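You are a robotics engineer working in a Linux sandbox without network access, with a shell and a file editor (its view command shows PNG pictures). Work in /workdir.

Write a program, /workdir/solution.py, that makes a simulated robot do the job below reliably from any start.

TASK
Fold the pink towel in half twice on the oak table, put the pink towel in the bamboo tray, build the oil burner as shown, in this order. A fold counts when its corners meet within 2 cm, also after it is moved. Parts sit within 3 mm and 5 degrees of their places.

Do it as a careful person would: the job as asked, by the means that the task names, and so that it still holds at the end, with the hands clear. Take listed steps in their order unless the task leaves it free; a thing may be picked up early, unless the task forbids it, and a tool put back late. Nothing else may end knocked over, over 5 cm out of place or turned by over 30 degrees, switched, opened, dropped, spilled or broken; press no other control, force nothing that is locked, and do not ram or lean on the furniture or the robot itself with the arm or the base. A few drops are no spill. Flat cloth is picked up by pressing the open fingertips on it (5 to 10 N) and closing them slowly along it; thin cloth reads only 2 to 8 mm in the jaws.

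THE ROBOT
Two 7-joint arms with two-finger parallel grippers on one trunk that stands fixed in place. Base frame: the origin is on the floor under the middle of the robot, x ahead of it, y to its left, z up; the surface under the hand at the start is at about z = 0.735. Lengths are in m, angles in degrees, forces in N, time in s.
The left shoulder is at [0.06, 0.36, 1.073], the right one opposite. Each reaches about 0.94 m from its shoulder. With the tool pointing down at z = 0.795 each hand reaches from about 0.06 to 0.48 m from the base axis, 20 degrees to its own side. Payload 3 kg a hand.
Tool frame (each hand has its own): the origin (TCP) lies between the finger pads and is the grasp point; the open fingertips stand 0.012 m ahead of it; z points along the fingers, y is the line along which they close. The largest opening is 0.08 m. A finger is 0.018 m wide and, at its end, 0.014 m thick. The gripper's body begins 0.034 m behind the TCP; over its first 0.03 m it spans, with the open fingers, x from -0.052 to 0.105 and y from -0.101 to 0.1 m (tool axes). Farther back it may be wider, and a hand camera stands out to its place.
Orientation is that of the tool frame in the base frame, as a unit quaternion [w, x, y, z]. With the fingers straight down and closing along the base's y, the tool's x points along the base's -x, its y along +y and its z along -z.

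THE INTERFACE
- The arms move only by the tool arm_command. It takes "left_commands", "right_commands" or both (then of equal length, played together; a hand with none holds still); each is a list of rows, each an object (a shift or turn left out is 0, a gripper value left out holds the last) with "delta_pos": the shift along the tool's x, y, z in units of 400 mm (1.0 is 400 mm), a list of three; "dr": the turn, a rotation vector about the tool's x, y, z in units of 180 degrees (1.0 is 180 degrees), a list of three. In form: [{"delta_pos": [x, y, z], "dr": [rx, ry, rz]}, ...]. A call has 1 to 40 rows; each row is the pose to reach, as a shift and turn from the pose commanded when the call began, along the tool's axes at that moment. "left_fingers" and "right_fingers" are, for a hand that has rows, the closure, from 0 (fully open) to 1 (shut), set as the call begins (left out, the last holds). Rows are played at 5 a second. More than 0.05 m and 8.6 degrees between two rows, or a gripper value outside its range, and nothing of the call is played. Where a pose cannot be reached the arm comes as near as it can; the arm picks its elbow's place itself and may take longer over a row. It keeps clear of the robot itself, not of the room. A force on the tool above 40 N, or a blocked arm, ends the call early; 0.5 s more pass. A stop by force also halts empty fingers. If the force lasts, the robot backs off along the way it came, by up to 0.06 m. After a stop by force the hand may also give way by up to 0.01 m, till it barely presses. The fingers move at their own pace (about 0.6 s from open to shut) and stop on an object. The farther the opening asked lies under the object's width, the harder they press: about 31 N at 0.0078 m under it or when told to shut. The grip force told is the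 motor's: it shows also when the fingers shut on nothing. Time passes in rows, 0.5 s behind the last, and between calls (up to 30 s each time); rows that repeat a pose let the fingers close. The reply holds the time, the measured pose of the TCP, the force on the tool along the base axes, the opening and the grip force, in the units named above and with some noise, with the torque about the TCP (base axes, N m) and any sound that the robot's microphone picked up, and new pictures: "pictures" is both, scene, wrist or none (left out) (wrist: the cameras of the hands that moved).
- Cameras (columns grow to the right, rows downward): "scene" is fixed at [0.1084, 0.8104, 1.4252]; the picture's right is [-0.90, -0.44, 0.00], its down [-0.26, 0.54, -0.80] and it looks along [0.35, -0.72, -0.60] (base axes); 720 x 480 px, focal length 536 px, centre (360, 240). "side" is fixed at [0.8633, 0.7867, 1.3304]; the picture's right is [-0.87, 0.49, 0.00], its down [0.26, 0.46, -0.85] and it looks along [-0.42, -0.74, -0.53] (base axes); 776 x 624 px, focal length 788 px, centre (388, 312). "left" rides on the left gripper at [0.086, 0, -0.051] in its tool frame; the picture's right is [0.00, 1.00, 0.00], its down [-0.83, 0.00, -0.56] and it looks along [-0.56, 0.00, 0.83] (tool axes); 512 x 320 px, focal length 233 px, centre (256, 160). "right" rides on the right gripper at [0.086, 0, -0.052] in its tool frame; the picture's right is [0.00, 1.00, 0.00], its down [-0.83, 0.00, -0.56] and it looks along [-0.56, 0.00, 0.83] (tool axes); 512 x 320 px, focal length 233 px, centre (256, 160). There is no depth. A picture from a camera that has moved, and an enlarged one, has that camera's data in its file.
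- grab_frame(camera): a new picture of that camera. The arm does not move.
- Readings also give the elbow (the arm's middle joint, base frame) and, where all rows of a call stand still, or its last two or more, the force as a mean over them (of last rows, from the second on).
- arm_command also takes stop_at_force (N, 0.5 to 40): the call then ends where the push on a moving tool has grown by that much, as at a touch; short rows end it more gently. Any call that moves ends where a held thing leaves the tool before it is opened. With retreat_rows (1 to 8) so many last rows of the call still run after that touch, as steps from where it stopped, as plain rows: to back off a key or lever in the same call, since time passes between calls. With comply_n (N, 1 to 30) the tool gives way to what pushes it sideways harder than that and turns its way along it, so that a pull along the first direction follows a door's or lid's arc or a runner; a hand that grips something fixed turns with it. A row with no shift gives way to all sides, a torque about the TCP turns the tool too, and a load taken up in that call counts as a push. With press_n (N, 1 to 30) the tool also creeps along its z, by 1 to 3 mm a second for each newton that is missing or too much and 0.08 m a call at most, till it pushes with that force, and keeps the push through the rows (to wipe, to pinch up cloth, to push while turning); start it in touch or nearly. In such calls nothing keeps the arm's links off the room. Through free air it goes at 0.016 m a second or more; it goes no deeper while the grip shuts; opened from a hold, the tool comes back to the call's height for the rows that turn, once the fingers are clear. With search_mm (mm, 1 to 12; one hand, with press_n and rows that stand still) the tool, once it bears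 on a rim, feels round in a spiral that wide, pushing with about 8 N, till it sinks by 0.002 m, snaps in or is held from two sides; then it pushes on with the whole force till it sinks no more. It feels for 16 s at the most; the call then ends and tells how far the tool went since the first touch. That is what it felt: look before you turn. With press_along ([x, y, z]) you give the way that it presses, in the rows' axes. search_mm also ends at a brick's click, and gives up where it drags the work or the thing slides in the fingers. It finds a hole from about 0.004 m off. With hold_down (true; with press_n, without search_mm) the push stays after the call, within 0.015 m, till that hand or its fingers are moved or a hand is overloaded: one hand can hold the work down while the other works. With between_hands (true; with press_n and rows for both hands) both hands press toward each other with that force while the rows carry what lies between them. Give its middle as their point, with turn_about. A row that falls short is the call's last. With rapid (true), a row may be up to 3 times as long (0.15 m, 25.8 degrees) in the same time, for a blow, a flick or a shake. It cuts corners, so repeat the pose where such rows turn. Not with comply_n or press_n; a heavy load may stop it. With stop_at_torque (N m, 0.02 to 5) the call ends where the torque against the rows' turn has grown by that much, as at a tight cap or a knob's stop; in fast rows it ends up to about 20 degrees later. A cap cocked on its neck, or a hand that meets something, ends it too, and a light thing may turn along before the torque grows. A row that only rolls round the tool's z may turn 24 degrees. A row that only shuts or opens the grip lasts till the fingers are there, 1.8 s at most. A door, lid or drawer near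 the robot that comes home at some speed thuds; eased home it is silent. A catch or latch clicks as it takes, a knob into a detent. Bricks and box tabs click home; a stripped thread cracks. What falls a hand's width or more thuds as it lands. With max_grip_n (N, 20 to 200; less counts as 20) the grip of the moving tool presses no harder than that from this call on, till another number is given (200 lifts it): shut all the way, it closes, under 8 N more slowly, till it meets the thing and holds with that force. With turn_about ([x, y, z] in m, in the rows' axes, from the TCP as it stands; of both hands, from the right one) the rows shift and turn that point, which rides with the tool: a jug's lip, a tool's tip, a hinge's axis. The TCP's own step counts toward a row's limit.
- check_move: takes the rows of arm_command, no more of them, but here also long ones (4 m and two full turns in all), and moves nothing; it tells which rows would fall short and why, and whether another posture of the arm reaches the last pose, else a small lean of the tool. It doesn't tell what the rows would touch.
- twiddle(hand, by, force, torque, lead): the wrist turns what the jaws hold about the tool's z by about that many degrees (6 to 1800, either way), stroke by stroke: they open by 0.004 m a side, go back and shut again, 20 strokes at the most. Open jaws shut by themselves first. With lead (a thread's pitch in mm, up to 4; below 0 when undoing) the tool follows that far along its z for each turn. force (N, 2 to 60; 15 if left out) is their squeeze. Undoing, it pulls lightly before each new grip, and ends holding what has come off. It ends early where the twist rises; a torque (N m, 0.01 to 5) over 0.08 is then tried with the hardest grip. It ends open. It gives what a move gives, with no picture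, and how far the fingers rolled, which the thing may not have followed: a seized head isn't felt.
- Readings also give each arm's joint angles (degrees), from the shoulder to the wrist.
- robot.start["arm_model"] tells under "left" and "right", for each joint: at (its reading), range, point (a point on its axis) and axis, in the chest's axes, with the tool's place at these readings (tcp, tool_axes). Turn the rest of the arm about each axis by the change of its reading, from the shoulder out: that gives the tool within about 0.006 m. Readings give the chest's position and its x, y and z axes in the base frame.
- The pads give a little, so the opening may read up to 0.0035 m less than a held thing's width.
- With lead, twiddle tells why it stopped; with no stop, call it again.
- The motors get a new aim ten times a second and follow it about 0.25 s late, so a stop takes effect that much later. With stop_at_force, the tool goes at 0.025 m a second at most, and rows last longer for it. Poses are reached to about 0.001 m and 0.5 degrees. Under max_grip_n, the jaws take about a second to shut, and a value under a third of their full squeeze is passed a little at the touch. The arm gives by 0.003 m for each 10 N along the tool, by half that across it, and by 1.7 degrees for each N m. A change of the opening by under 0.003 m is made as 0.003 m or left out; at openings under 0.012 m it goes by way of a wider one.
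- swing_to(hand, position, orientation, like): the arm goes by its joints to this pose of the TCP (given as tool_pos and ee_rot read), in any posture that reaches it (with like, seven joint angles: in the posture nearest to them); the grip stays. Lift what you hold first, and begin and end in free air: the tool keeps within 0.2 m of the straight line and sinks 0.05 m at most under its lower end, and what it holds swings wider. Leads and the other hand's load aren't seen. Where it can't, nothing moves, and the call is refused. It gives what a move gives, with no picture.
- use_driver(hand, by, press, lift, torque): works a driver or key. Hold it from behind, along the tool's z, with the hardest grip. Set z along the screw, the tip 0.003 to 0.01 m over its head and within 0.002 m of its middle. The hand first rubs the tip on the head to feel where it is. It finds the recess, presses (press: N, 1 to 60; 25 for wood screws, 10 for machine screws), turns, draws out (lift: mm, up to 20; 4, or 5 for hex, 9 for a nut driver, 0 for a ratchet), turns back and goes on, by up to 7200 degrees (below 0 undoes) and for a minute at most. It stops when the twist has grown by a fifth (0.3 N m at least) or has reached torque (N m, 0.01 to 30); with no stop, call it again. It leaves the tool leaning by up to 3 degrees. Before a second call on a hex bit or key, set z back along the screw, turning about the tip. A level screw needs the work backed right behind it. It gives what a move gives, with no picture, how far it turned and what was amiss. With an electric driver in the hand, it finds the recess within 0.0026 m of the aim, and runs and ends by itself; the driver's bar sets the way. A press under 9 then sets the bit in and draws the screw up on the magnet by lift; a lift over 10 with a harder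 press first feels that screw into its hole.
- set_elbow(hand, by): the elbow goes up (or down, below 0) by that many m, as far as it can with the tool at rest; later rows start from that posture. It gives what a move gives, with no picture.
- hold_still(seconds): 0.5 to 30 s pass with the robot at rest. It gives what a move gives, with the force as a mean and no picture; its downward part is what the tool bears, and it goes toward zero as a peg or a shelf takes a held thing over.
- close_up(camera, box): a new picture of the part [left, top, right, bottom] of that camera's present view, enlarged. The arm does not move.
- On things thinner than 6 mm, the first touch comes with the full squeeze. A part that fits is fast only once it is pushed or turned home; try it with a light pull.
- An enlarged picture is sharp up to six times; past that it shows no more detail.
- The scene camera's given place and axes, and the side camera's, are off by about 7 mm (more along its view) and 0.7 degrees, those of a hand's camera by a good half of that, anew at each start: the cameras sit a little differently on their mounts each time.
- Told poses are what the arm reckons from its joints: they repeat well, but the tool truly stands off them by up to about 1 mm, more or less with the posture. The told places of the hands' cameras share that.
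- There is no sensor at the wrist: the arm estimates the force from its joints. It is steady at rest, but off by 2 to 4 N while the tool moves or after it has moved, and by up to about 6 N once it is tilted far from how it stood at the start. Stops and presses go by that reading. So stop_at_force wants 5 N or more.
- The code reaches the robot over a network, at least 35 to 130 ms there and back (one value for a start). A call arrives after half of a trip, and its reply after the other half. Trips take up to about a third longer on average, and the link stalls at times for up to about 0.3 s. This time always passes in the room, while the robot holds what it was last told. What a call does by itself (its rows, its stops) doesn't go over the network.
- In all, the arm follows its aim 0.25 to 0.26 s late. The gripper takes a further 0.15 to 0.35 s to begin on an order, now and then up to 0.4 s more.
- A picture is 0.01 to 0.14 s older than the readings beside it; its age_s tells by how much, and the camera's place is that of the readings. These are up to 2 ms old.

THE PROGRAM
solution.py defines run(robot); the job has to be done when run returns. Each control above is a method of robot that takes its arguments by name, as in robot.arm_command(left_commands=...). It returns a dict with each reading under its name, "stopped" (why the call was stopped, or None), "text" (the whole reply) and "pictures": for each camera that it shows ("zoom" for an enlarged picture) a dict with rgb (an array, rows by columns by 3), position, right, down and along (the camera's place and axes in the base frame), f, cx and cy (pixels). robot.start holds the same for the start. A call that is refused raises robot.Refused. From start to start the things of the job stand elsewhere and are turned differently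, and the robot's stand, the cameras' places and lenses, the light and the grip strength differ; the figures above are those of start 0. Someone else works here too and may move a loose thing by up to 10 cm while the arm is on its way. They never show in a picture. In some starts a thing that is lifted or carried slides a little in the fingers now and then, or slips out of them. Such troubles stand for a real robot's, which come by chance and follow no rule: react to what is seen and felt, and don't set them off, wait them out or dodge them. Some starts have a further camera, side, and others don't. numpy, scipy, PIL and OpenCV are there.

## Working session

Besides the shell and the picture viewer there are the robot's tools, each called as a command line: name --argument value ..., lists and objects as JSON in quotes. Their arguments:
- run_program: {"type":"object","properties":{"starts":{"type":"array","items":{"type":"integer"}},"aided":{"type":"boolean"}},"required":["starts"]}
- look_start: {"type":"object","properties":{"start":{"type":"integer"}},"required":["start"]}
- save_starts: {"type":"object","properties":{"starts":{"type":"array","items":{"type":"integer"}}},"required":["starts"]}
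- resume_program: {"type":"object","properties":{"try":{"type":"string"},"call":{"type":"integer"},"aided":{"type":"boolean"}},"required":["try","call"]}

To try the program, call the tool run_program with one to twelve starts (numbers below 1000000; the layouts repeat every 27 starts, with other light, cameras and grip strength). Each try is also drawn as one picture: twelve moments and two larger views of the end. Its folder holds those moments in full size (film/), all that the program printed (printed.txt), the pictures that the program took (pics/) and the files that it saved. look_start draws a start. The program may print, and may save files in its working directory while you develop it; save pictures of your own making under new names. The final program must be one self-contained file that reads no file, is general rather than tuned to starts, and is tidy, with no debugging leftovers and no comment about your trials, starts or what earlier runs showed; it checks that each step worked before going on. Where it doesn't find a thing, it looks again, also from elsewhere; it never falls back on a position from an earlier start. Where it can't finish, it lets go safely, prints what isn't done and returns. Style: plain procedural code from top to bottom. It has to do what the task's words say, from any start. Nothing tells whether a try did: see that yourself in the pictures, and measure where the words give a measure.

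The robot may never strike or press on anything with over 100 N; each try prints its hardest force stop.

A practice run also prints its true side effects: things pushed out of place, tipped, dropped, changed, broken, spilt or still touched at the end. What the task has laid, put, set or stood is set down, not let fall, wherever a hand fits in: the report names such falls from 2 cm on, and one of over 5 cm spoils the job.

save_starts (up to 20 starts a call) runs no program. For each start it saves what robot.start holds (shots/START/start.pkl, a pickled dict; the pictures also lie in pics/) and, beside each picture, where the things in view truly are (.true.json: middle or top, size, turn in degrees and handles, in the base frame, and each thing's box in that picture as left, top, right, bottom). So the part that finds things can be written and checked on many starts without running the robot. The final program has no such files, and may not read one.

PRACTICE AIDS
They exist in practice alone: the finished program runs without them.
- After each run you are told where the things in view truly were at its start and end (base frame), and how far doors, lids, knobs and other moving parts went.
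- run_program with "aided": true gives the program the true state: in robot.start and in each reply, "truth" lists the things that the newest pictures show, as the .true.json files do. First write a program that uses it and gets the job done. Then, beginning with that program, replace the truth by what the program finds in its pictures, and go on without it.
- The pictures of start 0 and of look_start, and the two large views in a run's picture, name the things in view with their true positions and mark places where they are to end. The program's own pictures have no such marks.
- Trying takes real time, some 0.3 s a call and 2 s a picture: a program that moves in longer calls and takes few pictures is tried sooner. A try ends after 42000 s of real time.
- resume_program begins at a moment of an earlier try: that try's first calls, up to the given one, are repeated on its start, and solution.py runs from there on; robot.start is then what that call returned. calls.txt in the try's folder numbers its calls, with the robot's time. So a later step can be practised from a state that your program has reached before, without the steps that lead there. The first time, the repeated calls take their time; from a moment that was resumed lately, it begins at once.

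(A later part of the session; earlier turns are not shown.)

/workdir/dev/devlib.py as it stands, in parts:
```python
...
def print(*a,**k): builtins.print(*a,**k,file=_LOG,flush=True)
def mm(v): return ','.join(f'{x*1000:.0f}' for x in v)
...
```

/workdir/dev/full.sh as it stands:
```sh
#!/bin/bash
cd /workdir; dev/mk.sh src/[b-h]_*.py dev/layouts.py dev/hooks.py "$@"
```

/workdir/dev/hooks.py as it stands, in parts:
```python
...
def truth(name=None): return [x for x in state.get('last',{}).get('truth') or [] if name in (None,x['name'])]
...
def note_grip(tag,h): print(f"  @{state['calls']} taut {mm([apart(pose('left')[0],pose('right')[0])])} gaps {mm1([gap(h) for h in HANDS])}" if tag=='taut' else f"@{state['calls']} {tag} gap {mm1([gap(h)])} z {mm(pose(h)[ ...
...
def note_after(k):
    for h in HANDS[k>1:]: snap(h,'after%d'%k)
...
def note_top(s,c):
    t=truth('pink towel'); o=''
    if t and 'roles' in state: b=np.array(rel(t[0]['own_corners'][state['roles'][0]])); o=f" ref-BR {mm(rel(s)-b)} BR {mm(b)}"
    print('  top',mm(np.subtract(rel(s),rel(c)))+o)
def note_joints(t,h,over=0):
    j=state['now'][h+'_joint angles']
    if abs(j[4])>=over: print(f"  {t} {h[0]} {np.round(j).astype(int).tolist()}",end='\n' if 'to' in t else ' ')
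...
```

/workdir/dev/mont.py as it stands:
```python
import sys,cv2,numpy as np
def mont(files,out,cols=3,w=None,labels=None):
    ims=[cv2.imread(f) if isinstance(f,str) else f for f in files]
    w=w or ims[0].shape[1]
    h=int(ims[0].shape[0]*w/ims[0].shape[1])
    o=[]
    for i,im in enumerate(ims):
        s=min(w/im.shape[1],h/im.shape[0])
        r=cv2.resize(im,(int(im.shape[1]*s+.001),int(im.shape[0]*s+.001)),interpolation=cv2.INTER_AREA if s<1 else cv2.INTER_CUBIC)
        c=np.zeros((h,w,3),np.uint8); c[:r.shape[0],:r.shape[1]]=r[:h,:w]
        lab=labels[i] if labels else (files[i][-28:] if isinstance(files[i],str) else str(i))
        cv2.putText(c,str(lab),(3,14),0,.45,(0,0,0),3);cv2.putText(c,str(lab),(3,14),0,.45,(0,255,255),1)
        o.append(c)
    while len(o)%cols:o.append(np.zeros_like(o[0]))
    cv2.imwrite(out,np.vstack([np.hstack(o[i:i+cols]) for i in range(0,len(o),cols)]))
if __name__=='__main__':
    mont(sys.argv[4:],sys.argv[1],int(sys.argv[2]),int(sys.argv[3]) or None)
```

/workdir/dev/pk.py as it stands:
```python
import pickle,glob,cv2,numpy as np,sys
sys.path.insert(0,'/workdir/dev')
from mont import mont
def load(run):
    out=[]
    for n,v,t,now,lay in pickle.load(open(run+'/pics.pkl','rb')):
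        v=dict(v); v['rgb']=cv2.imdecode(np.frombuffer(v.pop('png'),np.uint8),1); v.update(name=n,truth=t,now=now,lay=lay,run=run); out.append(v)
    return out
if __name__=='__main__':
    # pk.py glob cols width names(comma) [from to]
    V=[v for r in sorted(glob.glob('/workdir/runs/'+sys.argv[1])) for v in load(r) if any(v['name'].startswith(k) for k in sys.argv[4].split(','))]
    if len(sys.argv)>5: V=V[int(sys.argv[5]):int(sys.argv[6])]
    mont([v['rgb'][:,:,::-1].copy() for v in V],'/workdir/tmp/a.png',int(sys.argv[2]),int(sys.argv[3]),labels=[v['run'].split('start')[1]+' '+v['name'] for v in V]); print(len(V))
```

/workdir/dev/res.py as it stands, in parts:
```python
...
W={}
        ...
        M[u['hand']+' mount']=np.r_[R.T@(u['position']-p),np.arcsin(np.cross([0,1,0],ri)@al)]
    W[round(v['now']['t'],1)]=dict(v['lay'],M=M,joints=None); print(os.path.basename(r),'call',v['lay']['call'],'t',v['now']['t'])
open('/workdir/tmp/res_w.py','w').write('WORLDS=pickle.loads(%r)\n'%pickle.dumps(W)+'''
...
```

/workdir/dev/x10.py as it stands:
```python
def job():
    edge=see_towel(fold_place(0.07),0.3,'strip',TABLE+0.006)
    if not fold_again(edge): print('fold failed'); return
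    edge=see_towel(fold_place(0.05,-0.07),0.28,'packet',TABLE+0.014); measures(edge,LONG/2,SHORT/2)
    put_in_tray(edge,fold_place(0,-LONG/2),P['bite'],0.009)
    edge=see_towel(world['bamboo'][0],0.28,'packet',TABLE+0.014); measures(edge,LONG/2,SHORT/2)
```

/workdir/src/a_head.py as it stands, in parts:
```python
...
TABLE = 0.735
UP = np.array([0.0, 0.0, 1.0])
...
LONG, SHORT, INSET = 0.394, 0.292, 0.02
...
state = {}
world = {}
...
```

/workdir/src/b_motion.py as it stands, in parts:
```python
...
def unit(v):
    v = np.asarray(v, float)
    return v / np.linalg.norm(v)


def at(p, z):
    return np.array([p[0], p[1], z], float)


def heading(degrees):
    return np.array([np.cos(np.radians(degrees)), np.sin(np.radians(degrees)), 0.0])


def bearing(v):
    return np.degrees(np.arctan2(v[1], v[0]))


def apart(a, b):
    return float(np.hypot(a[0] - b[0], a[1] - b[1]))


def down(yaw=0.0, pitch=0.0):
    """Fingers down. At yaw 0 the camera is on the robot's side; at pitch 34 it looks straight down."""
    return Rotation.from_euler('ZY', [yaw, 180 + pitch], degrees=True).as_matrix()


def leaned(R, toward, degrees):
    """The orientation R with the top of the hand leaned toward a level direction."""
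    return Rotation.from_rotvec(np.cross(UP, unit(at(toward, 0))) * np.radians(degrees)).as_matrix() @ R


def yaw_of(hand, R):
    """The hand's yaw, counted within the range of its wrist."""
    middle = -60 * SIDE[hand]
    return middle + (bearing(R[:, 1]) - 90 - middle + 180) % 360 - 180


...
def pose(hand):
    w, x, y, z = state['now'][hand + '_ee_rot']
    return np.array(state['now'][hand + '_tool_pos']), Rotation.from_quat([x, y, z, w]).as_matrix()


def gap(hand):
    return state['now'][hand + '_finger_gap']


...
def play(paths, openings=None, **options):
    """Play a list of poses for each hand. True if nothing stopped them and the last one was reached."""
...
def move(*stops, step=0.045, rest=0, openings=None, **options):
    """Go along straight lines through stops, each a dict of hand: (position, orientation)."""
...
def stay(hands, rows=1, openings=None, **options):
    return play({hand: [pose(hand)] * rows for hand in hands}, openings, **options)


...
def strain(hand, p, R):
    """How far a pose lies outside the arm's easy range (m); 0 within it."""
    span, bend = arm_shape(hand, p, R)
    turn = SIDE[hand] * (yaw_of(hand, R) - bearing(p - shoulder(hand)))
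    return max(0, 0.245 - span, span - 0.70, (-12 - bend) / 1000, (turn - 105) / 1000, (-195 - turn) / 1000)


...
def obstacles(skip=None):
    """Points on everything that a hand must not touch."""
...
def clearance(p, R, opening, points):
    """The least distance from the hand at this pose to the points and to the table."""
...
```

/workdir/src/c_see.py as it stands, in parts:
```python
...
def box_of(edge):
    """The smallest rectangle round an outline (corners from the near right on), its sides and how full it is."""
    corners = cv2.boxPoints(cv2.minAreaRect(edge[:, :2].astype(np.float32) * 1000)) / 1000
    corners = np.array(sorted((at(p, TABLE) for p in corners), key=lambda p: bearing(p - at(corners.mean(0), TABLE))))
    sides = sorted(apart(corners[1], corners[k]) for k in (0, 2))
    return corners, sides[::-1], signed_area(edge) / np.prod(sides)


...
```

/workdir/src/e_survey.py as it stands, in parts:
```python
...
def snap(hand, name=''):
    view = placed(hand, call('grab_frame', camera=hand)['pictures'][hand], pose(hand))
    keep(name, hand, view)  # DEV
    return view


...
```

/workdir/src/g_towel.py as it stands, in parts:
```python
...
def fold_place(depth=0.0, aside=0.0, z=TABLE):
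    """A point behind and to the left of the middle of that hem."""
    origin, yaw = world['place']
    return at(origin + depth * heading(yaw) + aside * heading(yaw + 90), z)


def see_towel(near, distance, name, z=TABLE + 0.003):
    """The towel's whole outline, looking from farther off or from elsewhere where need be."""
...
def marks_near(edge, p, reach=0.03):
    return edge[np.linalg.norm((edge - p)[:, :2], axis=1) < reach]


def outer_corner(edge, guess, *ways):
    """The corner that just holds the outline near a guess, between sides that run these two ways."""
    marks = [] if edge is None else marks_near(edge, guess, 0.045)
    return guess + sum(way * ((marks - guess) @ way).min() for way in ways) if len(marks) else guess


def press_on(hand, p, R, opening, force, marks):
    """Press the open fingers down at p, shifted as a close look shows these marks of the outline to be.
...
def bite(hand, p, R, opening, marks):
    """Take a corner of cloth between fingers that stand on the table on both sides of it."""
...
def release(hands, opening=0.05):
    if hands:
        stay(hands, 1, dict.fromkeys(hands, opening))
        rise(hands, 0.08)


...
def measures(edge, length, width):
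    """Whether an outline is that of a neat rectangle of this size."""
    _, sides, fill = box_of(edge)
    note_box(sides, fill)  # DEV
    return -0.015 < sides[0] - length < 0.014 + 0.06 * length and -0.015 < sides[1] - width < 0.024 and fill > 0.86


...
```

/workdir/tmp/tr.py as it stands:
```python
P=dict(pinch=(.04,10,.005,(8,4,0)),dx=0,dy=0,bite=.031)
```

resume_program --try "064_start38" --call 123 --aided true

```text
start 38: the program ran to its end; ended at 305 s after 41 calls; force stops 2, the hardest at 40 N; side effects: none; picture: runs/066_start38/film.png
truly, at the start (base frame, m): pink towel middle [0.479, -0.098, 0.754], its own corners [[0.451, -0.036, 0.738], [0.38, -0.173, 0.738], [0.612, -0.16, 0.74], [0.484, 0.032, 0.738]], 33% lying open; oak table top [0.635, -0.09, 0.735], turned -90.0 degrees; bamboo tray top [0.495, -0.435, 0.74], turned -90.0 degrees; burner base middle [0.583, 0.275, 0.746], turned 96.0 degrees; unlit tealight middle [0.46, 0.323, 0.747], turned -176.0 degrees; burner chimney middle [0.376, 0.414, 0.769], turned 147.0 degrees; oil dish middle [0.376, 0.013, 0.745], turned 127.0 degrees; geranium oil bottle middle [0.399, 0.293, 0.769], turned -108.0 degrees; geranium oil bottle middle [0.362, 0.085, 0.765], turned 163.0 degrees; burner parts tray middle [0.511, 0.263, 0.739], turned -91.0 degrees; bamboo tray middle [0.495, -0.435, 0.745], turned -90.0 degrees; oil burner leaflet middle [0.775, 0.042, 0.868], turned -90.0 degrees
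truly, at the end (base frame, m): pink towel middle [0.425, -0.155, 0.747], its own corners [[0.366, -0.257, 0.747], [0.374, -0.258, 0.743], [0.369, -0.256, 0.738], [0.365, -0.251, 0.761]], 26% lying open; oak table top [0.635, -0.09, 0.735], turned -90.0 degrees; bamboo tray top [0.495, -0.435, 0.74], turned -90.0 degrees; burner base middle [0.583, 0.275, 0.746], turned 96.0 degrees; unlit tealight middle [0.46, 0.323, 0.747], turned -176.0 degrees; burner chimney middle [0.376, 0.414, 0.769], turned 147.0 degrees; oil dish middle [0.419, 0.21, 0.749], turned 127.0 degrees; geranium oil bottle middle [0.399, 0.293, 0.769], turned -108.0 degrees; geranium oil bottle middle [0.478, 0.41, 0.765], turned 166.0 degrees; bamboo tray middle [0.495, -0.435, 0.745], turned -90.0 degrees; oil burner leaflet middle [0.775, 0.042, 0.868], turned -90.0 degrees; burner parts tray middle [0.511, 0.263, 0.739], turned -91.0 degrees
```

resume_program --try "064_start28" --call 184 --aided true

```text
start 28: the program ran to its end; ended at 425 s after 40 calls; force stops 1, the hardest at 40 N; side effects: none; picture: runs/067_start28/film.png
truly, at the start (base frame, m): pink towel middle [0.536, 0.004, 0.754], its own corners [[0.547, 0.069, 0.738], [0.411, -0.007, 0.738], [0.619, -0.118, 0.739], [0.653, 0.107, 0.739]], 34% lying open; oak table top [0.585, 0.01, 0.735], turned -90.0 degrees; bamboo tray top [0.445, -0.335, 0.74], turned -90.0 degrees; burner base middle [0.513, 0.345, 0.746], turned -90.0 degrees; unlit tealight middle [0.645, 0.399, 0.743], turned 32.0 degrees; burner chimney middle [0.366, 0.42, 0.773], turned 127.0 degrees; oil dish middle [0.405, 0.155, 0.745], turned 31.0 degrees; geranium oil bottle middle [0.413, 0.292, 0.769], turned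 34.0 degrees; geranium oil bottle middle [0.333, 0.206, 0.765], turned -178.0 degrees; burner parts tray middle [0.435, 0.355, 0.739], turned -90.0 degrees; oil burner leaflet middle [0.785, 0.061, 0.868], turned -81.0 degrees
truly, at the end (base frame, m): pink towel middle [0.463, -0.318, 0.752], its own corners [[0.53, -0.412, 0.761], [0.535, -0.409, 0.744], [0.539, -0.407, 0.75], [0.54, -0.412, 0.756]], 26% lying open; oak table top [0.585, 0.01, 0.735], turned -90.0 degrees; bamboo tray top [0.445, -0.335, 0.74], turned -90.0 degrees; burner base middle [0.513, 0.345, 0.746], turned -90.0 degrees; unlit tealight middle [0.645, 0.399, 0.743], turned 32.0 degrees; burner chimney middle [0.366, 0.42, 0.773], turned 127.0 degrees; oil dish middle [0.389, 0.291, 0.749], turned -45.0 degrees; geranium oil bottle middle [0.428, 0.49, 0.765], turned 34.0 degrees; geranium oil bottle middle [0.348, 0.53, 0.765], turned 172.0 degrees; bamboo tray middle [0.445, -0.335, 0.745], turned -90.0 degrees; burner parts tray middle [0.435, 0.355, 0.739], turned -90.0 degrees
```

```bash
cd /workdir; cat runs/06[567]*/log.txt | cut -c1-200
```

```text
@2 STRIP L 1,-14 R 7,-5
  spot D 65 room 14  r shift 1,1 (0.3) @11 edge gap 6.7 z 755
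  top 6,5 ref-BR -3,-5 BR 4,-150
  top 0,-0 ref-BR -3,-5 BR 4,-150
@19 BEFORE 9,-3,13 0,29,49 5,45,62 hand 65,42
@22 PACKET spread 33 : 9,-3 -3,11 -9,25 | at -100,275
  box 213,161 fill 0.93
  top 1,-0 ref-BR -13,-4 BR 4,-150
  r shift 2,-4 (2.1)   [@31 stopped in row 1 (right hand): the force on the tool passed its limit at 40 N]
@31 bite gap 15.4 z 748
@40 TRAY spread 50 : 14,-7 -1,11 -12,36 | at 6,16
  box 215,167 fill 0.89
END t 269.9 calls 40
@3 STRIP L -1,-16 R 14,-6
  spot D 69 room 14  r shift 1,1 (0.3) @12 edge gap 6.8 z 754
  top 2,5 ref-BR -3,-13 BR -18,-141
  top -1,-1 ref-BR -4,-14 BR -18,-141
@20 BEFORE 14,-10,14 3,13,41 2,24,46 hand 68,34
@23 PACKET spread 25 : 13,-10 -1,0 -3,9 | at -69,284
  box 209,156 fill 0.95
  top -0,0 ref-BR -7,-11 BR -18,-141
  r shift -1,-4 (1.0)   [@30 stopped in row 1 (right hand): the force on the tool passed its limit at 40 N]
  [@31 stopped in row 1 (right hand): the force on the tool passed its limit at 40 N]
@32 bite gap 7.0 z 748
@38 PACKET spread 11 : 5,-3 -3,-1 -3,5 | at -69,281
@41 PACKET spread 11 : 5,-3 -3,-1 -3,5 | at -69,281
  box 199,158 fill 0.95
END t 305.2 calls 41
@2 STRIP L 2,-8 R 7,5
  spot D 80 room 12  r shift 1,-3 (0.3) @11 edge gap 10.8 z 753
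  top 1,4 ref-BR -1,0 BR -11,-156
  top -0,0 ref-BR -2,1 BR -11,-156
@19 BEFORE 7,5,16 20,72,60 32,101,35 hand 82,45
@22 PACKET spread 15 : 6,4 3,9 -3,15 | at -37,260
  box 202,156 fill 0.95
  top 0,4 ref-BR -5,4 BR -11,-162
  r shift -0,-6 (1.1)   [@31 stopped in row 1 (right hand): the force on the tool passed its limit at 40 N]
@31 bite gap 10.3 z 747
@40 TRAY spread 10 : 2,-4 -3,-5 -3,5 | at 17,16
  box 204,163 fill 0.93
END t 425.1 calls 40
```

```bash
cd /workdir && cat > dev/x11.py <<'E'
def pinch_edge(hand, p, out, R, marks, opening=0.034, lean=7, beyond=0.004, rolls=(7, 3, 0), z=0.751, last=0.012):
    if not press_on(hand, at(p - (opening / 2 - beyond) * out, z), leaned(R, out, lean), opening, 6, marks):
        return False
    stroke = (opening - last) / (len(rolls) + 0.2)
    for roll in rolls:
        p, R = pose(hand)
        opening -= stroke
        shift = (UP * np.radians(roll) * opening - out * stroke) / 2
        play({hand: [(p + shift * share, leaned(R, out, -roll * share)) for share in (0.5, 1)]}, {hand: opening}, press_n=6)
    stay([hand], 1, {hand: 0}, press_n=6, max_grip_n=200)
    note_grip('edge', hand)  # DEV
    return gap(hand) > 0.0015

def corners_now(tag):
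    snap('right',tag); c=np.array(truth('pink towel')[0]['own_corners'])[state['roles']]; p,R=pose('right')
    print(' ',tag,*(mm((q-p)@R) for q in c))

def put_in_tray(edge, corner, depth, least):
    hand, (centre, _) = 'right', world['bamboo']
    box = box_of(edge)[0]
    nearest = np.argmin(np.linalg.norm((box - corner)[:, :2], axis=1))
    ways = [unit(box[(nearest + way) % 4] - box[nearest]) for way in (1, -1)]
    tip, inward = outer_corner(edge, box[nearest], *ways), unit(sum(ways))
    note_top(tip, box[nearest])  # DEV
    hem, side = ways[::-1] if P['near'] else ways
    p = tip + P['in'] * hem
    turn = 45 if P['near'] else -45
    if pinch_edge(hand, p, -side, down(bearing(inward) + turn), marks_near(edge, tip, 0.045), *P['tp']):
        p = at(pose(hand)[0], 0.785)
        stops = [(p + 0.135 * (inward - heading(yaw)), down(yaw + turn)) for yaw in np.linspace(bearing(inward), max(105, bearing(inward)), 5)]
        way = ((-0.01, 0.08, 110), (0.0, 0.035, 115), (0.015, -0.01, 125), (0.04, -0.045, 135), (0.075, -0.058, 140))
        stops += [(at(centre + (x, y, 0), 0.788), down(yaw + turn)) for x, y, yaw in way if centre[1] + y < p[1] or yaw == 140]
        move({hand:stops[0]},step=0.012); corners_now('lifted')
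        move(*({hand: stop} for stop in stops), step=0.012); corners_now('there')
        p, R = pose(hand); out = -heading(140 + turn - (90 if P['near'] else -90))
        move({hand: (at(p, 0.782), R)}, step=0.008)
        move(*({hand: (at(p + d * out, z), R)} for d, z in ((0.008, 0.782), (0.02, 0.782), (0.05, 0.785), (0.06, 0.84))), step=0.015, openings={hand: 0.05})
    else: release([hand], 0.08)
    note_after(3)  # DEV
    return tip
E
echo "P={'pinch':(.04,10,.005,(8,4,0)),'dx':0,'dy':-.01,'bite':.031,'near':True,'in':.025,'tp':(.056,14,.005,(4,7,3),.756,.02)}" > tmp/tr.py
python3 dev/res.py '064_*' strip 0 dev/x10.py dev/x11.py tmp/tr.py >/dev/null
```

```text
(no output)
```

resume_program --try "064_start42" --call 106 --aided true

```text
start 42: the program ran to its end; ended at 271 s after 41 calls; force stops 0; side effects: none; picture: runs/068_start42/film.png
truly, at the start (base frame, m): pink towel middle [0.628, -0.097, 0.754], its own corners [[0.618, -0.023, 0.738], [0.508, -0.133, 0.738], [0.723, -0.195, 0.739], [0.734, 0.019, 0.739]], 34% lying open; oak table top [0.735, -0.04, 0.735], turned -90.0 degrees; bamboo tray top [0.595, -0.385, 0.74], turned -90.0 degrees; burner base middle [0.719, 0.21, 0.746], turned -115.0 degrees; unlit tealight middle [0.65, 0.242, 0.747], turned -100.0 degrees; burner chimney middle [0.478, 0.502, 0.769], turned 103.0 degrees; oil dish middle [0.51, 0.043, 0.745], turned -36.0 degrees; geranium oil bottle middle [0.438, 0.323, 0.765], turned 140.0 degrees; geranium oil bottle middle [0.672, 0.51, 0.765], turned -151.0 degrees; burner parts tray middle [0.653, 0.252, 0.739], turned -115.0 degrees; oil burner leaflet middle [0.946, -0.043, 0.868], turned -88.0 degrees; bamboo tray middle [0.595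, -0.385, 0.745], turned -90.0 degrees
truly, at the end (base frame, m): pink towel middle [0.599, -0.398, 0.754], its own corners [[0.678, -0.486, 0.758], [0.689, -0.472, 0.755], [0.679, -0.476, 0.748], [0.659, -0.491, 0.764]], 26% lying open; oak table top [0.735, -0.04, 0.735], turned -90.0 degrees; bamboo tray top [0.595, -0.385, 0.74], turned -90.0 degrees; burner base middle [0.719, 0.21, 0.746], turned -115.0 degrees; unlit tealight middle [0.65, 0.242, 0.747], turned -100.0 degrees; burner chimney middle [0.478, 0.502, 0.769], turned 103.0 degrees; oil dish middle [0.556, 0.239, 0.749], turned -62.0 degrees; geranium oil bottle middle [0.438, 0.323, 0.765], turned 140.0 degrees; geranium oil bottle middle [0.672, 0.51, 0.765], turned -151.0 degrees; bamboo tray middle [0.595, -0.385, 0.745], turned -90.0 degrees; till cash key middle [0.309, 0.687, 1.074], slid to -0.0 (shut 0.0, open 0.002); till void key middle [0.309, 0.756, 1.096], slid to -0.0 (shut 0.0, open 0.002); burner parts tray middle [0.653, 0.252, 0.739], turned -115.0 degrees
truly, parts that move: till cash key slides from 0 (shut) to 2 (open) mm: -0 at the start, -0 to -0 on the way, -0 at the end; till void key slides from 0 (shut) to 2 (open) mm: -0 at the start, -0 to -0 on the way, -0 at the end
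```

resume_program --try "064_start28" --call 184 --aided true

```text
start 28: the program ran to its end; ended at 432 s after 43 calls; force stops 0; side effects: none; picture: runs/069_start28/film.png
truly, at the start (base frame, m): pink towel middle [0.536, 0.004, 0.754], its own corners [[0.547, 0.069, 0.738], [0.411, -0.007, 0.738], [0.619, -0.118, 0.739], [0.653, 0.107, 0.739]], 34% lying open; oak table top [0.585, 0.01, 0.735], turned -90.0 degrees; bamboo tray top [0.445, -0.335, 0.74], turned -90.0 degrees; burner base middle [0.513, 0.345, 0.746], turned -90.0 degrees; unlit tealight middle [0.645, 0.399, 0.743], turned 32.0 degrees; burner chimney middle [0.366, 0.42, 0.773], turned 127.0 degrees; oil dish middle [0.405, 0.155, 0.745], turned 31.0 degrees; geranium oil bottle middle [0.413, 0.292, 0.769], turned 34.0 degrees; geranium oil bottle middle [0.333, 0.206, 0.765], turned -178.0 degrees; burner parts tray middle [0.435, 0.355, 0.739], turned -90.0 degrees; oil burner leaflet middle [0.785, 0.061, 0.868], turned -81.0 degrees
truly, at the end (base frame, m): pink towel middle [0.452, -0.306, 0.755], its own corners [[0.501, -0.435, 0.749], [0.454, -0.217, 0.737], [0.529, -0.423, 0.743], [0.5, -0.348, 0.748]], 30% lying open; oak table top [0.585, 0.01, 0.735], turned -90.0 degrees; bamboo tray top [0.445, -0.335, 0.74], turned -90.0 degrees; burner base middle [0.513, 0.345, 0.746], turned -90.0 degrees; unlit tealight middle [0.645, 0.399, 0.743], turned 32.0 degrees; burner chimney middle [0.366, 0.42, 0.773], turned 127.0 degrees; oil dish middle [0.389, 0.291, 0.749], turned -45.0 degrees; geranium oil bottle middle [0.428, 0.49, 0.765], turned 34.0 degrees; geranium oil bottle middle [0.348, 0.53, 0.765], turned 172.0 degrees; bamboo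 tray middle [0.445, -0.335, 0.745], turned -90.0 degrees; burner parts tray middle [0.435, 0.355, 0.739], turned -90.0 degrees
```

```bash
cd /workdir; cat runs/06[89]*/log.txt | cut -c1-200
```

```text
@2 STRIP L 1,-14 R 7,-5
  spot D 65 room 14  r shift -1,2 (0.3) @11 edge gap 6.2 z 755
  top 5,2 ref-BR -2,-6 BR 2,-152
  top -1,0 ref-BR -3,-6 BR 2,-152
@19 BEFORE 9,-4,12 2,18,51 35,68,51 hand 64,32
@22 PACKET spread 26 : 8,-4 -4,2 -7,17 | at -103,267
  box 208,161 fill 0.93
  top 1,-0 ref-BR -12,-5 BR 2,-153
  r shift 3,-5 (1.4)    r [19, 25, -6, 142, -104, 1, 30] @31 edge gap 9.4 z 760
  lifted 4,5,15 16,1,2 7,4,-2 -4,3,2
  there 5,5,16 18,2,3 -0,2,-3 -5,3,2
@41 TRAY spread 36 : 4,-10 -10,1 -15,20 | at 3,-12
  box 208,172 fill 0.89
END t 270.9 calls 41
@2 STRIP L 2,-8 R 7,5
  spot D 81 room 12  r shift 0,-2 (0.4) @11 edge gap 10.8 z 754
  top 1,4 ref-BR -1,0 BR -11,-156
  top -0,0 ref-BR -1,0 BR -11,-156
@19 BEFORE 8,5,17 74,39,14 29,93,41 hand 82,40
@22 PACKET spread 83 : 6,5 73,40 1,12 | at -36,253
  box 206,157 fill 0.93
  top 5,9 ref-BR -4,4 BR -10,-168
  r shift 3,-9 (0.7)    r [-9, 24, 31, 151, -107, 18, 36] @32 edge gap 8.9 z 762
  lifted 18,33,44 12,2,-1 -25,-34,34 -9,-1,-18
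  there -52,-180,52 9,1,0 -18,-47,40 -12,-2,-17
@43 TRAY spread 223 : -206,-75 -131,-46 -218,-47 | at 6,28
  box 228,211 fill 0.73
END t 431.9 calls 43
```

```bash
cd /workdir && for r in runs/0[45]* runs/06[0-4]*; do [ -f $r/log.txt ] && grep -h -A6 'spot D' $r/log.txt | grep -oE 'spot D [0-9]+|edge gap [0-9.]+|PACKET spread [^|]*' | tr '\n' ' ' | sed "s/spot/\n${r:5}/g"; done | grep PACKET | sed 's/edge gap/g/;s/PACKET spread//' | cut -c1-90; python3 dev/pk.py '06[5679]*' 4 400 before2
```

```text
051_start1 D 71 g 7.5  10 : -6,3,4 -4,-1,9 4,4,28  PACKET spread 16 : 4,-5,4 8,-7,9 -8,-10
051_start9 D 55 g 8.0  37 : -16,1,13 -14,-8,29 -33,17,43  PACKET spread 202 : -25,-19,0 5,
054_start0 D 71 g 10.9  28 : -1,12 18,-7 7,1  
054_start1 D 69 g 7.8  26 : -5,12 14,-4 2,18  
054_start9 D 62 g 9.7  14 : 5,14 0,2 2,8  
055_start1 D 71 g 12.2  13 : 5,2 12,-5 8,-1  
055_start12 D 48 g 6.7  15 : -1,-2 5,12 13,3  
055_start9 D 54 g 8.0  22 : 4,-2 10,-7 22,0  
055_start9 D 50 g 7.1  21 : -19,-1 -11,5 -7,16  
057_start12 D 51 g 8.3  26 : 9,-3 25,-6 25,-1  
057_start20 D 67 g 7.9  17 : -1,2 -4,-1 13,2  
057_start7 D 100 g 5.9  243 : 3,5 32,-6 168,175  
057_start7 D 71 g 10.0  205 : 0,9 7,6 -76,190  PACKET spread 205 : 0,9 7,6 -76,190  
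057_start7 D 58 g 8.5  20 : 5,-1 12,-7 20,2  
057_start7 D 70 g 8.9  17 : 4,3 17,-1 4,-9  
058_start13 D 71 g 8.9  17 : 5,4 -9,-5 -8,3  
058_start2 D 71 g 9.2  26 : 11,-2 -15,1 -10,11  
058_start3 D 72 g 7.2  23 : -17,-4 -21,-9 -5,4  
058_start4 D 70 g 7.9  13 : -10,-5 -13,0 -6,6  
058_start5 D 55 g 7.2  35 : 0,4 -13,21 -24,25  
058_start6 D 71 g 7.0  16 : -1,-3 1,1 -8,-12  
064_start23 D 71 g 7.5  29 : -0,-5 18,-21 24,-15  
064_start26 D 71 g 7.4  33 : 3,-4 19,-27 26,-18  
064_start28 D 70 g 9.6  10 : 6,5 4,-5 -1,4  
064_start35 D 71 g 10.4  18 : 9,-2 15,-11 17,-5  
064_start35 D 82 g 11.2  41 : 5,-2 31,-27 16,-19  
064_start38 D 71 g 5.7  40 : 14,-10 35,-20 16,-2  
064_start42 D 71 g 6.2  32 : 8,-3 28,-16 15,1  
4
```

View /workdir/tmp/a.png

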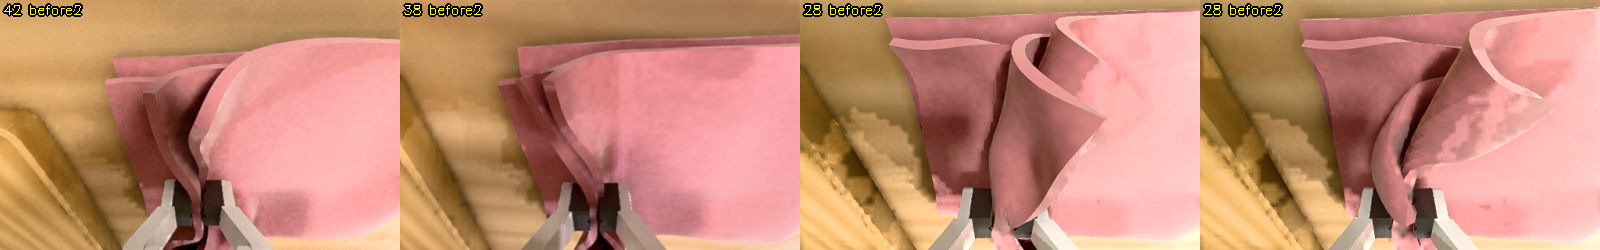

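```bash
cd /workdir && for r in runs/05* runs/06[0-7]*; do [ -f $r/log.txt ] && grep -h -B4 'TRAY spread' $r/log.txt | grep -oE 'PACKET spread [^|]*|bite gap [0-9.]+|TRAY spread [^|]*' | tr '\n' ' ' | sed "s/PACKET/\n${r:5}/g"; done | grep TRAY | sed 's/bite gap/g/;s/spread//g' | cut -c1-110; python3 dev/g10.py 2>&1 | tail -1; cat dev/g10.py
```

```text
g 12.1 TRAY  14 : 10,8,4 8,-1,8 -3,7,25  
054_start0  28 : -1,12 18,-7 7,1  g 9.5 TRAY  27 : -1,13 15,-2 -8,12  
054_start1  26 : -5,12 14,-4 2,18  g 8.6 TRAY  89 : -10,-66 1,-89 -14,-71  
054_start9  14 : 5,14 0,2 2,8  g 10.9 TRAY  20 : 9,12 3,-7 -5,0  
055_start1  13 : 5,2 12,-5 8,-1  g 10.7 TRAY  12 : -7,4 -5,-8 -8,4  
055_start12  15 : -1,-2 5,12 13,3  g 9.6 TRAY  19 : 3,-6 14,6 13,10  
055_start9  22 : 4,-2 10,-7 22,0  g 8.8 TRAY  164 : -102,-120 -91,-136 -92,-116  TRAY  164 : -102,-120 -91,-13
055_start9  21 : -19,-1 -11,5 -7,16  g 8.6 TRAY  29 : -15,2 -10,8 -12,26  
057_start20  17 : -1,2 -4,-1 13,2  g 9.9 TRAY  16 : -2,-8 -4,-16 2,-6  
057_start7  243 : 3,5 32,-6 168,175  g 10.4 TRAY  237 : -4,5 26,3 176,159  TRAY  237 : -4,5 26,3 176,159  
057_start7  20 : 5,-1 12,-7 20,2  g 8.1 TRAY  163 : -136,-84 -139,-85 -132,-69  TRAY  163 : -136,-84 -139,-85 
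057_start7  17 : 4,3 17,-1 4,-9  g 8.1 TRAY  21 : 6,-6 12,-3 -2,-18  
058_start13  17 : 5,4 -9,-5 -8,3  g 11.8 TRAY  23 : 1,2 -19,-8 -22,0  bite gap 16.3 TRAY  30 : 4,-6 -23,-5 -24
058_start3  23 : -17,-4 -21,-9 -5,4  g 11.2 TRAY  30 : -19,-4 -25,-16 -17,1  
058_start4  13 : -10,-5 -13,0 -6,6  g 12.1 TRAY  22 : -9,-9 -17,-8 -22,-3  
058_start5  35 : 0,4 -13,21 -24,25  g 12.4 TRAY  181 : -105,-147 -113,-125 -123,-120  bite gap 9.5 TRAY  173 :
058_start6  16 : -0,-6 -3,0 -12,-10  g 8.0 TRAY  23 : 2,-15 -7,1 -20,-10  
064_start23  29 : -0,-5 18,-21 24,-15  g 10.4 TRAY  195 : -97,-153 -94,-171 -86,-165  TRAY  195 : -97,-153 -94
064_start28  10 : 6,5 4,-5 -1,4  g 9.6 TRAY  14 : 2,8 -4,-5 -10,7  
064_start35  18 : 9,-2 15,-11 17,-5  g 11.9 TRAY  172 : -110,-123 -111,-131 -104,-132  
064_start38  40 : 14,-10 35,-20 16,-2  g 11.2 TRAY  40 : 19,-4 39,9 0,-1  
064_start42  32 : 8,-3 28,-16 15,1  g 10.1 TRAY  200 : -120,-153 -106,-170 -111,-148  bite gap 15.4 TRAY  50 :
IndexError: list index out of range
# g10.py name cols half glob... : crops round each true corner group in view
exec(open('/workdir/dev/off.py').read())
name,cols,half=sys.argv[1],int(sys.argv[2]),int(sys.argv[3]); ims=[];lab=[]
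for g in sys.argv[4:]:
  for r in sorted(glob.glob('/workdir/runs/'+g)):
    for v in load(r):
        if v['name'] not in name.split(','): continue
        t=[x for x in v['truth'] or [] if x['name']=='pink towel']
        if not t: continue
        c=np.array(sorted(t[0]['own_corners'],key=lambda p:p[2])); k=c[np.argmin(c[:,1]*-SIDE[v['hand']])]
        u=np.round(project(v,k)).astype(int); im=np.pad(bgr(v),((300,300),(300,300),(0,0)))
        if (u<-100).any() or (u>(600,420)).any(): continue
        im=cv2.resize(im[u[1]+300-half:u[1]+300+half,u[0]+300-half:u[0]+300+half],(240,240),interpolation=cv2.INTER_CUBIC)
        for j,p in enumerate(c): cv2.circle(im,tuple(((project(v,p)-u+half)*120/half).astype(int).tolist()),2,[(0,0,0),(255,0,0),(0,160,0),(255,255,255)][j],-1)
        ims.append(im); lab.append(r.split('start')[1]+v['hand'][0]+' '+v['name']+' z'+mm([p[2]-TABLE for p in c if apart(p,k)<.06]))
print(len(ims)); mont(ims[:28],'/workdir/tmp/a.png',cols,240,labels=lab)
```

```bash
cd /workdir && head -3 runs/066_start38/calls.txt | cut -c1-150; tail -2 runs/066_start38/calls.txt | cut -c1-150; cat > dev/x12.py <<'E'
def corners_now(tag):
    snap('right',tag); c=np.array(truth('pink towel')[0]['own_corners'])[state['roles']]
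    print(' ',tag,*(mm(q-c[0]) for q in c[1:]),'BR',mm(c[0]-world['bamboo'][0]))

def put_in_tray(edge, corner, depth, least):
    hand, (centre, _) = 'right', world['bamboo']
    box = box_of(edge)[0]
    nearest = np.argmax(np.linalg.norm((box - corner)[:, :2], axis=1))
    ways = [unit(box[(nearest + way) % 4] - box[nearest]) for way in (1, -1)]
    tip, out = outer_corner(edge, box[nearest], *ways), -unit(sum(ways))
    p, R = at(tip - depth * out, 0.748), down(bearing(out))
    note_top(tip, box[nearest])
    bite(hand, p, R, 0.08, marks_near(edge, tip, 0.045))
    if gap(hand) > least:
        p = at(pose(hand)[0], P['z']); tail = p - 0.15 * out; stops = [(p, R)]
        for x, y in P['way']:
            goal = at(centre + (x, y, 0), P['z'])
            while apart(p, goal) > 0.012:
                turn = np.clip((bearing(goal - p) - bearing(p - tail) + 180) % 360 - 180, -75, 75)
                p = p + 0.01 * heading(bearing(p - tail) + turn)
                tail = p + 0.15 * unit(tail - p)
                stops.append((p, down(bearing(p - tail))))
        print('yaws',[round(yaw_of(hand,R)) for p,R in stops[::5]],'strain',mm([max(strain(hand,*s) for s in stops)]),'room',mm([min(clearance(*s,.02,obstacles()) for s in stops)]))
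        n=len(stops)
        for k in range(3):
            move(*({hand: stop} for stop in stops[k*n//3:(k+1)*n//3]), step=0.012); corners_now('way'); note_joints('',hand)
        tip = pose(hand)[0]
        move({hand: (at(tip, min(tip[2], 0.765)), pose(hand)[1])}, step=0.008)
    release([hand], 0.08)
    return tip
def job():
    edge=see_towel(fold_place(0.05,-0.07),0.28,'packet',TABLE+0.014); measures(edge,LONG/2,SHORT/2)
    put_in_tray(edge,fold_place(0,-LONG/2),P['bite'],0.009)
    edge=see_towel(world['bamboo'][0],0.28,'packet',TABLE+0.014); measures(edge,LONG/2,SHORT/2)
E
python3 - <<'E'
p='/workdir/dev/res.py'; s=open(p).read()
s=s.replace("    W[round(v['now']['t'],1)]=dict(v['lay'],M=M,joints=None)","""    S=[u for u in A if u['name']=='strip' and u['now']['t']<=v['now']['t']]
    if S:
        c=np.array([t for t in S[-1]['truth'] if t['name']=='pink towel'][0]['own_corners']); l=np.argsort(c[:,1]); M['roles']=sorted(l[:2],key=lambda k:c[k,2])+sorted(l[2:],key=lambda k:-c[k,2])
    W[round(v['now']['t'],1)]=dict(v['lay'],M=M,joints=None)""")
open(p,'w').write(s)
E
echo "P={'bite':.031,'z':.785,'way':((-0.01,0.06),(0.01,-0.01),(0.04,-0.05),(0.085,-0.066))}" > tmp/tr.py
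python3 dev/res.py '064_*' packet 0 dev/x12.py tmp/tr.py
```

```text
1 2.2 s arm_command
2 2.3 s grab_frame
3 2.4 s grab_frame
163 305.2 s arm_command
164 305.3 s grab_frame
064_start23 call 326 t 658.0
064_start26 call 177 t 343.7
064_start28 call 202 t 387.2
064_start35 call 190 t 355.7
064_start38 call 142 t 271.6
064_start42 call 124 t 235.0
```

resume_program --try "064_start42" --call 124 --aided true

```text
start 42: the program ran to its end; ended at 259 s after 17 calls; force stops 0; side effects: none; picture: runs/070_start42/film.png
truly, at the start (base frame, m): pink towel middle [0.628, -0.097, 0.754], its own corners [[0.618, -0.023, 0.738], [0.508, -0.133, 0.738], [0.723, -0.195, 0.739], [0.734, 0.019, 0.739]], 34% lying open; oak table top [0.735, -0.04, 0.735], turned -90.0 degrees; bamboo tray top [0.595, -0.385, 0.74], turned -90.0 degrees; burner base middle [0.719, 0.21, 0.746], turned -115.0 degrees; unlit tealight middle [0.65, 0.242, 0.747], turned -100.0 degrees; burner chimney middle [0.478, 0.502, 0.769], turned 103.0 degrees; oil dish middle [0.51, 0.043, 0.745], turned -36.0 degrees; geranium oil bottle middle [0.438, 0.323, 0.765], turned 140.0 degrees; geranium oil bottle middle [0.672, 0.51, 0.765], turned -151.0 degrees; burner parts tray middle [0.653, 0.252, 0.739], turned -115.0 degrees; oil burner leaflet middle [0.946, -0.043, 0.868], turned -88.0 degrees; bamboo tray middle [0.595, -0.385, 0.745], turned -90.0 degrees
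truly, at the end (base frame, m): pink towel middle [0.505, -0.124, 0.747], its own corners [[0.455, -0.23, 0.75], [0.435, -0.218, 0.747], [0.426, -0.214, 0.738], [0.438, -0.21, 0.758]], 28% lying open; oak table top [0.735, -0.04, 0.735], turned -90.0 degrees; bamboo tray top [0.595, -0.385, 0.74], turned -90.0 degrees; burner base middle [0.719, 0.21, 0.746], turned -115.0 degrees; unlit tealight middle [0.65, 0.242, 0.747], turned -100.0 degrees; burner chimney middle [0.478, 0.502, 0.769], turned 103.0 degrees; oil dish middle [0.556, 0.239, 0.749], turned -62.0 degrees; geranium oil bottle middle [0.438, 0.323, 0.765], turned 140.0 degrees; geranium oil bottle middle [0.672, 0.51, 0.765], turned -151.0 degrees; till cash key middle [0.309, 0.687, 1.074], slid to -0.0 (shut 0.0, open 0.002); bamboo tray middle [0.595, -0.385, 0.745], turned -90.0 degrees; till void key middle [0.309, 0.756, 1.096], slid to -0.0 (shut 0.0, open 0.002); oil burner leaflet middle [0.946, -0.043, 0.868], turned -88.0 degrees; burner parts tray middle [0.653, 0.252, 0.739], turned -115.0 degrees
truly, parts that move: till cash key slides from 0 (shut) to 2 (open) mm: -0 at the start, -0 to -0 on the way, -0 at the end; till void key slides from 0 (shut) to 2 (open) mm: -0 at the start, -0 to -0 on the way, -0 at the end
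```

resume_program --try "064_start35" --call 190 --aided true

```text
start 35: the program ran to its end; ended at 382 s after 17 calls; force stops 1, the hardest at 40 N; side effects: none; picture: runs/071_start35/film.png
truly, at the start (base frame, m): pink towel middle [0.531, -0.011, 0.754], its own corners [[0.498, 0.057, 0.738], [0.431, -0.084, 0.738], [0.66, -0.074, 0.739], [0.541, 0.123, 0.738]], 33% lying open; oak table top [0.635, -0.04, 0.735], turned -90.0 degrees; bamboo tray top [0.495, -0.385, 0.74], turned -90.0 degrees; burner base middle [0.563, 0.295, 0.746], turned -90.0 degrees; unlit tealight middle [0.483, 0.228, 0.747], turned -147.0 degrees; burner chimney middle [0.391, 0.335, 0.773], turned -169.0 degrees; oil dish middle [0.396, 0.109, 0.745], turned 22.0 degrees; geranium oil bottle middle [0.681, 0.257, 0.765], turned 138.0 degrees; geranium oil bottle middle [0.33, 0.258, 0.765], turned 41.0 degrees; burner parts tray middle [0.485, 0.305, 0.739], turned -90.0 degrees; oil burner leaflet middle [0.848, -0.075, 0.868], turned -93.0 degrees; bamboo tray middle [0.495, -0.385, 0.745], turned -90.0 degrees
truly, at the end (base frame, m): pink towel middle [0.418, -0.116, 0.747], its own corners [[0.365, -0.213, 0.759], [0.352, -0.214, 0.738], [0.361, -0.215, 0.743], [0.368, -0.222, 0.755]], 26% lying open; oak table top [0.635, -0.04, 0.735], turned -90.0 degrees; bamboo tray top [0.495, -0.385, 0.74], turned -90.0 degrees; burner base middle [0.563, 0.295, 0.746], turned -90.0 degrees; unlit tealight middle [0.483, 0.228, 0.747], turned -147.0 degrees; burner chimney middle [0.391, 0.335, 0.773], turned -169.0 degrees; oil dish middle [0.396, 0.24, 0.749], turned 22.0 degrees; geranium oil bottle middle [0.677, 0.319, 0.765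], turned 138.0 degrees; geranium oil bottle middle [0.396, 0.439, 0.765], turned 92.0 degrees; bamboo tray middle [0.495, -0.385, 0.745], turned -90.0 degrees; burner parts tray middle [0.485, 0.305, 0.739], turned -90.0 degrees; oil burner leaflet middle [0.848, -0.075, 0.868], turned -93.0 degrees
truly, parts that move: till cash drawer slides from 0 (shut) to 300 (open) mm: 0 at the start, 0 to 0 on the way, 0 at the end
```

```bash
cd /workdir; cat runs/07[01]*/log.txt | cut -c1-200
```

```text
@2 PACKET spread 32 : 8,-3 28,-16 15,1 | at -93,261
  box 212,160 fill 0.94
  top -3,-5 ref-BR 158,190 BR 5,-154
  r shift 3,3 (0.4) @11 bite gap 7.9 z 748
@15 PACKET spread 33 : 9,-4 29,-16 12,4 | at -91,262
@17 PACKET spread 33 : 9,-4 29,-16 12,4 | at -91,262
  box 211,157 fill 0.93
END t 258.5 calls 17
@2 PACKET spread 18 : 9,-2 15,-11 17,-5 | at -81,266
  box 207,159 fill 0.93
  top -3,-2 ref-BR 164,187 BR -19,-154
  r shift 1,1 (0.8) @11 bite gap 8.3 z 747
  [@12 stopped in row 1 (right hand): the force on the tool passed its limit at 40 N]
@15 PACKET spread 18 : 9,-2 15,-10 13,-1 | at -80,268
@17 PACKET spread 18 : 9,-2 15,-10 13,-1 | at -80,268
  box 207,157 fill 0.92
END t 381.4 calls 17
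```

```bash
cd /workdir && sed -i "s/P\['bite'\],0.009/P['bite'],0.004/" dev/x12.py && python3 dev/res.py '064_*' packet 0 dev/x12.py tmp/tr.py >/dev/null
```

```text
(no output)
```

resume_program --try "064_start42" --call 124 --aided true

```text
start 42: the program ran to its end; ended at 273 s after 22 calls; force stops 0; side effects: none; picture: runs/072_start42/film.png
truly, at the start (base frame, m): pink towel middle [0.628, -0.097, 0.754], its own corners [[0.618, -0.023, 0.738], [0.508, -0.133, 0.738], [0.723, -0.195, 0.739], [0.734, 0.019, 0.739]], 34% lying open; oak table top [0.735, -0.04, 0.735], turned -90.0 degrees; bamboo tray top [0.595, -0.385, 0.74], turned -90.0 degrees; burner base middle [0.719, 0.21, 0.746], turned -115.0 degrees; unlit tealight middle [0.65, 0.242, 0.747], turned -100.0 degrees; burner chimney middle [0.478, 0.502, 0.769], turned 103.0 degrees; oil dish middle [0.51, 0.043, 0.745], turned -36.0 degrees; geranium oil bottle middle [0.438, 0.323, 0.765], turned 140.0 degrees; geranium oil bottle middle [0.672, 0.51, 0.765], turned -151.0 degrees; burner parts tray middle [0.653, 0.252, 0.739], turned -115.0 degrees; oil burner leaflet middle [0.946, -0.043, 0.868], turned -88.0 degrees; bamboo tray middle [0.595, -0.385, 0.745], turned -90.0 degrees
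truly, at the end (base frame, m): pink towel middle [0.619, -0.368, 0.755], its own corners [[0.534, -0.291, 0.758], [0.552, -0.277, 0.766], [0.56, -0.26, 0.771], [0.563, -0.279, 0.772]], 27% lying open; oak table top [0.735, -0.04, 0.735], turned -90.0 degrees; bamboo tray top [0.595, -0.385, 0.74], turned -90.0 degrees; burner base middle [0.719, 0.21, 0.746], turned -115.0 degrees; unlit tealight middle [0.65, 0.242, 0.747], turned -100.0 degrees; burner chimney middle [0.478, 0.502, 0.769], turned 103.0 degrees; oil dish middle [0.556, 0.239, 0.749], turned -62.0 degrees; geranium oil bottle middle [0.438, 0.323, 0.765], turned 140.0 degrees; geranium oil bottle middle [0.672, 0.51, 0.765], turned -151.0 degrees; bamboo tray middle [0.595, -0.385, 0.745], turned -90.0 degrees; till cash key middle [0.309, 0.687, 1.074], slid to -0.0 (shut 0.0, open 0.002); till void key middle [0.309, 0.756, 1.096], slid to -0.0 (shut 0.0, open 0.002); burner parts tray middle [0.653, 0.252, 0.739], turned -115.0 degrees
truly, parts that move: till cash key slides from 0 (shut) to 2 (open) mm: -0 at the start, -0 to -0 on the way, -0 at the end; till void key slides from 0 (shut) to 2 (open) mm: -0 at the start, -0 to -0 on the way, -0 at the end
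```

resume_program --try "064_start35" --call 190 --aided true

```text
start 35: the program ran to its end; ended at 397 s after 22 calls; force stops 0; side effects: none; picture: runs/073_start35/film.png
truly, at the start (base frame, m): pink towel middle [0.531, -0.011, 0.754], its own corners [[0.498, 0.057, 0.738], [0.431, -0.084, 0.738], [0.66, -0.074, 0.739], [0.541, 0.123, 0.738]], 33% lying open; oak table top [0.635, -0.04, 0.735], turned -90.0 degrees; bamboo tray top [0.495, -0.385, 0.74], turned -90.0 degrees; burner base middle [0.563, 0.295, 0.746], turned -90.0 degrees; unlit tealight middle [0.483, 0.228, 0.747], turned -147.0 degrees; burner chimney middle [0.391, 0.335, 0.773], turned -169.0 degrees; oil dish middle [0.396, 0.109, 0.745], turned 22.0 degrees; geranium oil bottle middle [0.681, 0.257, 0.765], turned 138.0 degrees; geranium oil bottle middle [0.33, 0.258, 0.765], turned 41.0 degrees; burner parts tray middle [0.485, 0.305, 0.739], turned -90.0 degrees; oil burner leaflet middle [0.848, -0.075, 0.868], turned -93.0 degrees; bamboo tray middle [0.495, -0.385, 0.745], turned -90.0 degrees
truly, at the end (base frame, m): pink towel middle [0.525, -0.373, 0.753], its own corners [[0.458, -0.29, 0.767], [0.476, -0.257, 0.771], [0.459, -0.283, 0.759], [0.448, -0.291, 0.764]], 28% lying open; oak table top [0.635, -0.04, 0.735], turned -90.0 degrees; bamboo tray top [0.495, -0.385, 0.74], turned -90.0 degrees; burner base middle [0.563, 0.295, 0.746], turned -90.0 degrees; unlit tealight middle [0.483, 0.228, 0.747], turned -147.0 degrees; burner chimney middle [0.391, 0.335, 0.773], turned -169.0 degrees; oil dish middle [0.396, 0.24, 0.749], turned 22.0 degrees; geranium oil bottle middle [0.677, 0.319, 0.765], turned 138.0 degrees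; geranium oil bottle middle [0.396, 0.439, 0.765], turned 92.0 degrees; bamboo tray middle [0.495, -0.385, 0.745], turned -90.0 degrees; burner parts tray middle [0.485, 0.305, 0.739], turned -90.0 degrees; oil burner leaflet middle [0.848, -0.075, 0.868], turned -93.0 degrees
```

```bash
cd /workdir; cat runs/07[23]*/log.txt | cut -c1-200; python3 dev/pk.py '07[23]*' 5 320 way,packet
```

```text
@2 PACKET spread 32 : 8,-3 28,-16 15,1 | at -93,261
  box 213,160 fill 0.94
  top -4,-4 ref-BR 158,191 BR 5,-154
  r shift 2,3 (0.7) @11 bite gap 7.0 z 748
yaws [45, 27, 9, -10, -28, -46, -63, -71, -72, -66] strain 0 room 18
  way 4,-10,9 7,-33,11 11,-8,21 BR -159,231,-17
   r [18, 38, 1, 111, 0, 32, 28]   way -7,-7,9 -27,-21,11 3,-12,19 BR -86,270,-17
   r [18, 28, -12, 130, 14, 23, 64]   way -8,-17,-4 -26,-31,-11 3,-19,3 BR -36,126,15
   r [2, 39, -10, 109, 12, 34, 41] @22 TRAY spread 40 : -17,8 -31,26 -19,-3 | at 23,18
  box 215,168 fill 0.89
END t 272.8 calls 22
@2 PACKET spread 18 : 9,-2 15,-11 17,-5 | at -81,266
  box 207,159 fill 0.93
  top -3,-2 ref-BR 164,187 BR -19,-154
  r shift 1,2 (0.9) @11 bite gap 8.6 z 747
yaws [51, 33, 15, -4, -22, -40, -58, -75, -76, -73, -63] strain 0 room 18
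  way 3,-9,5 2,-19,18 8,-12,22 BR -135,247,-17
   r [22, 29, 1, 127, -1, 24, 31]   way -8,-6,5 -16,-7,18 -8,-11,21 BR -53,272,-17
   r [22, 20, -12, 146, 16, 15, 67]   way -17,-26,-11 -28,-34,-6 -18,-33,-3 BR -22,127,15
   r [3, 28, -11, 130, 13, 23, 40] @22 TRAY spread 44 : -26,17 -34,28 -33,18 | at 27,11
  box 206,189 fill 0.84
END t 396.4 calls 22
10
```

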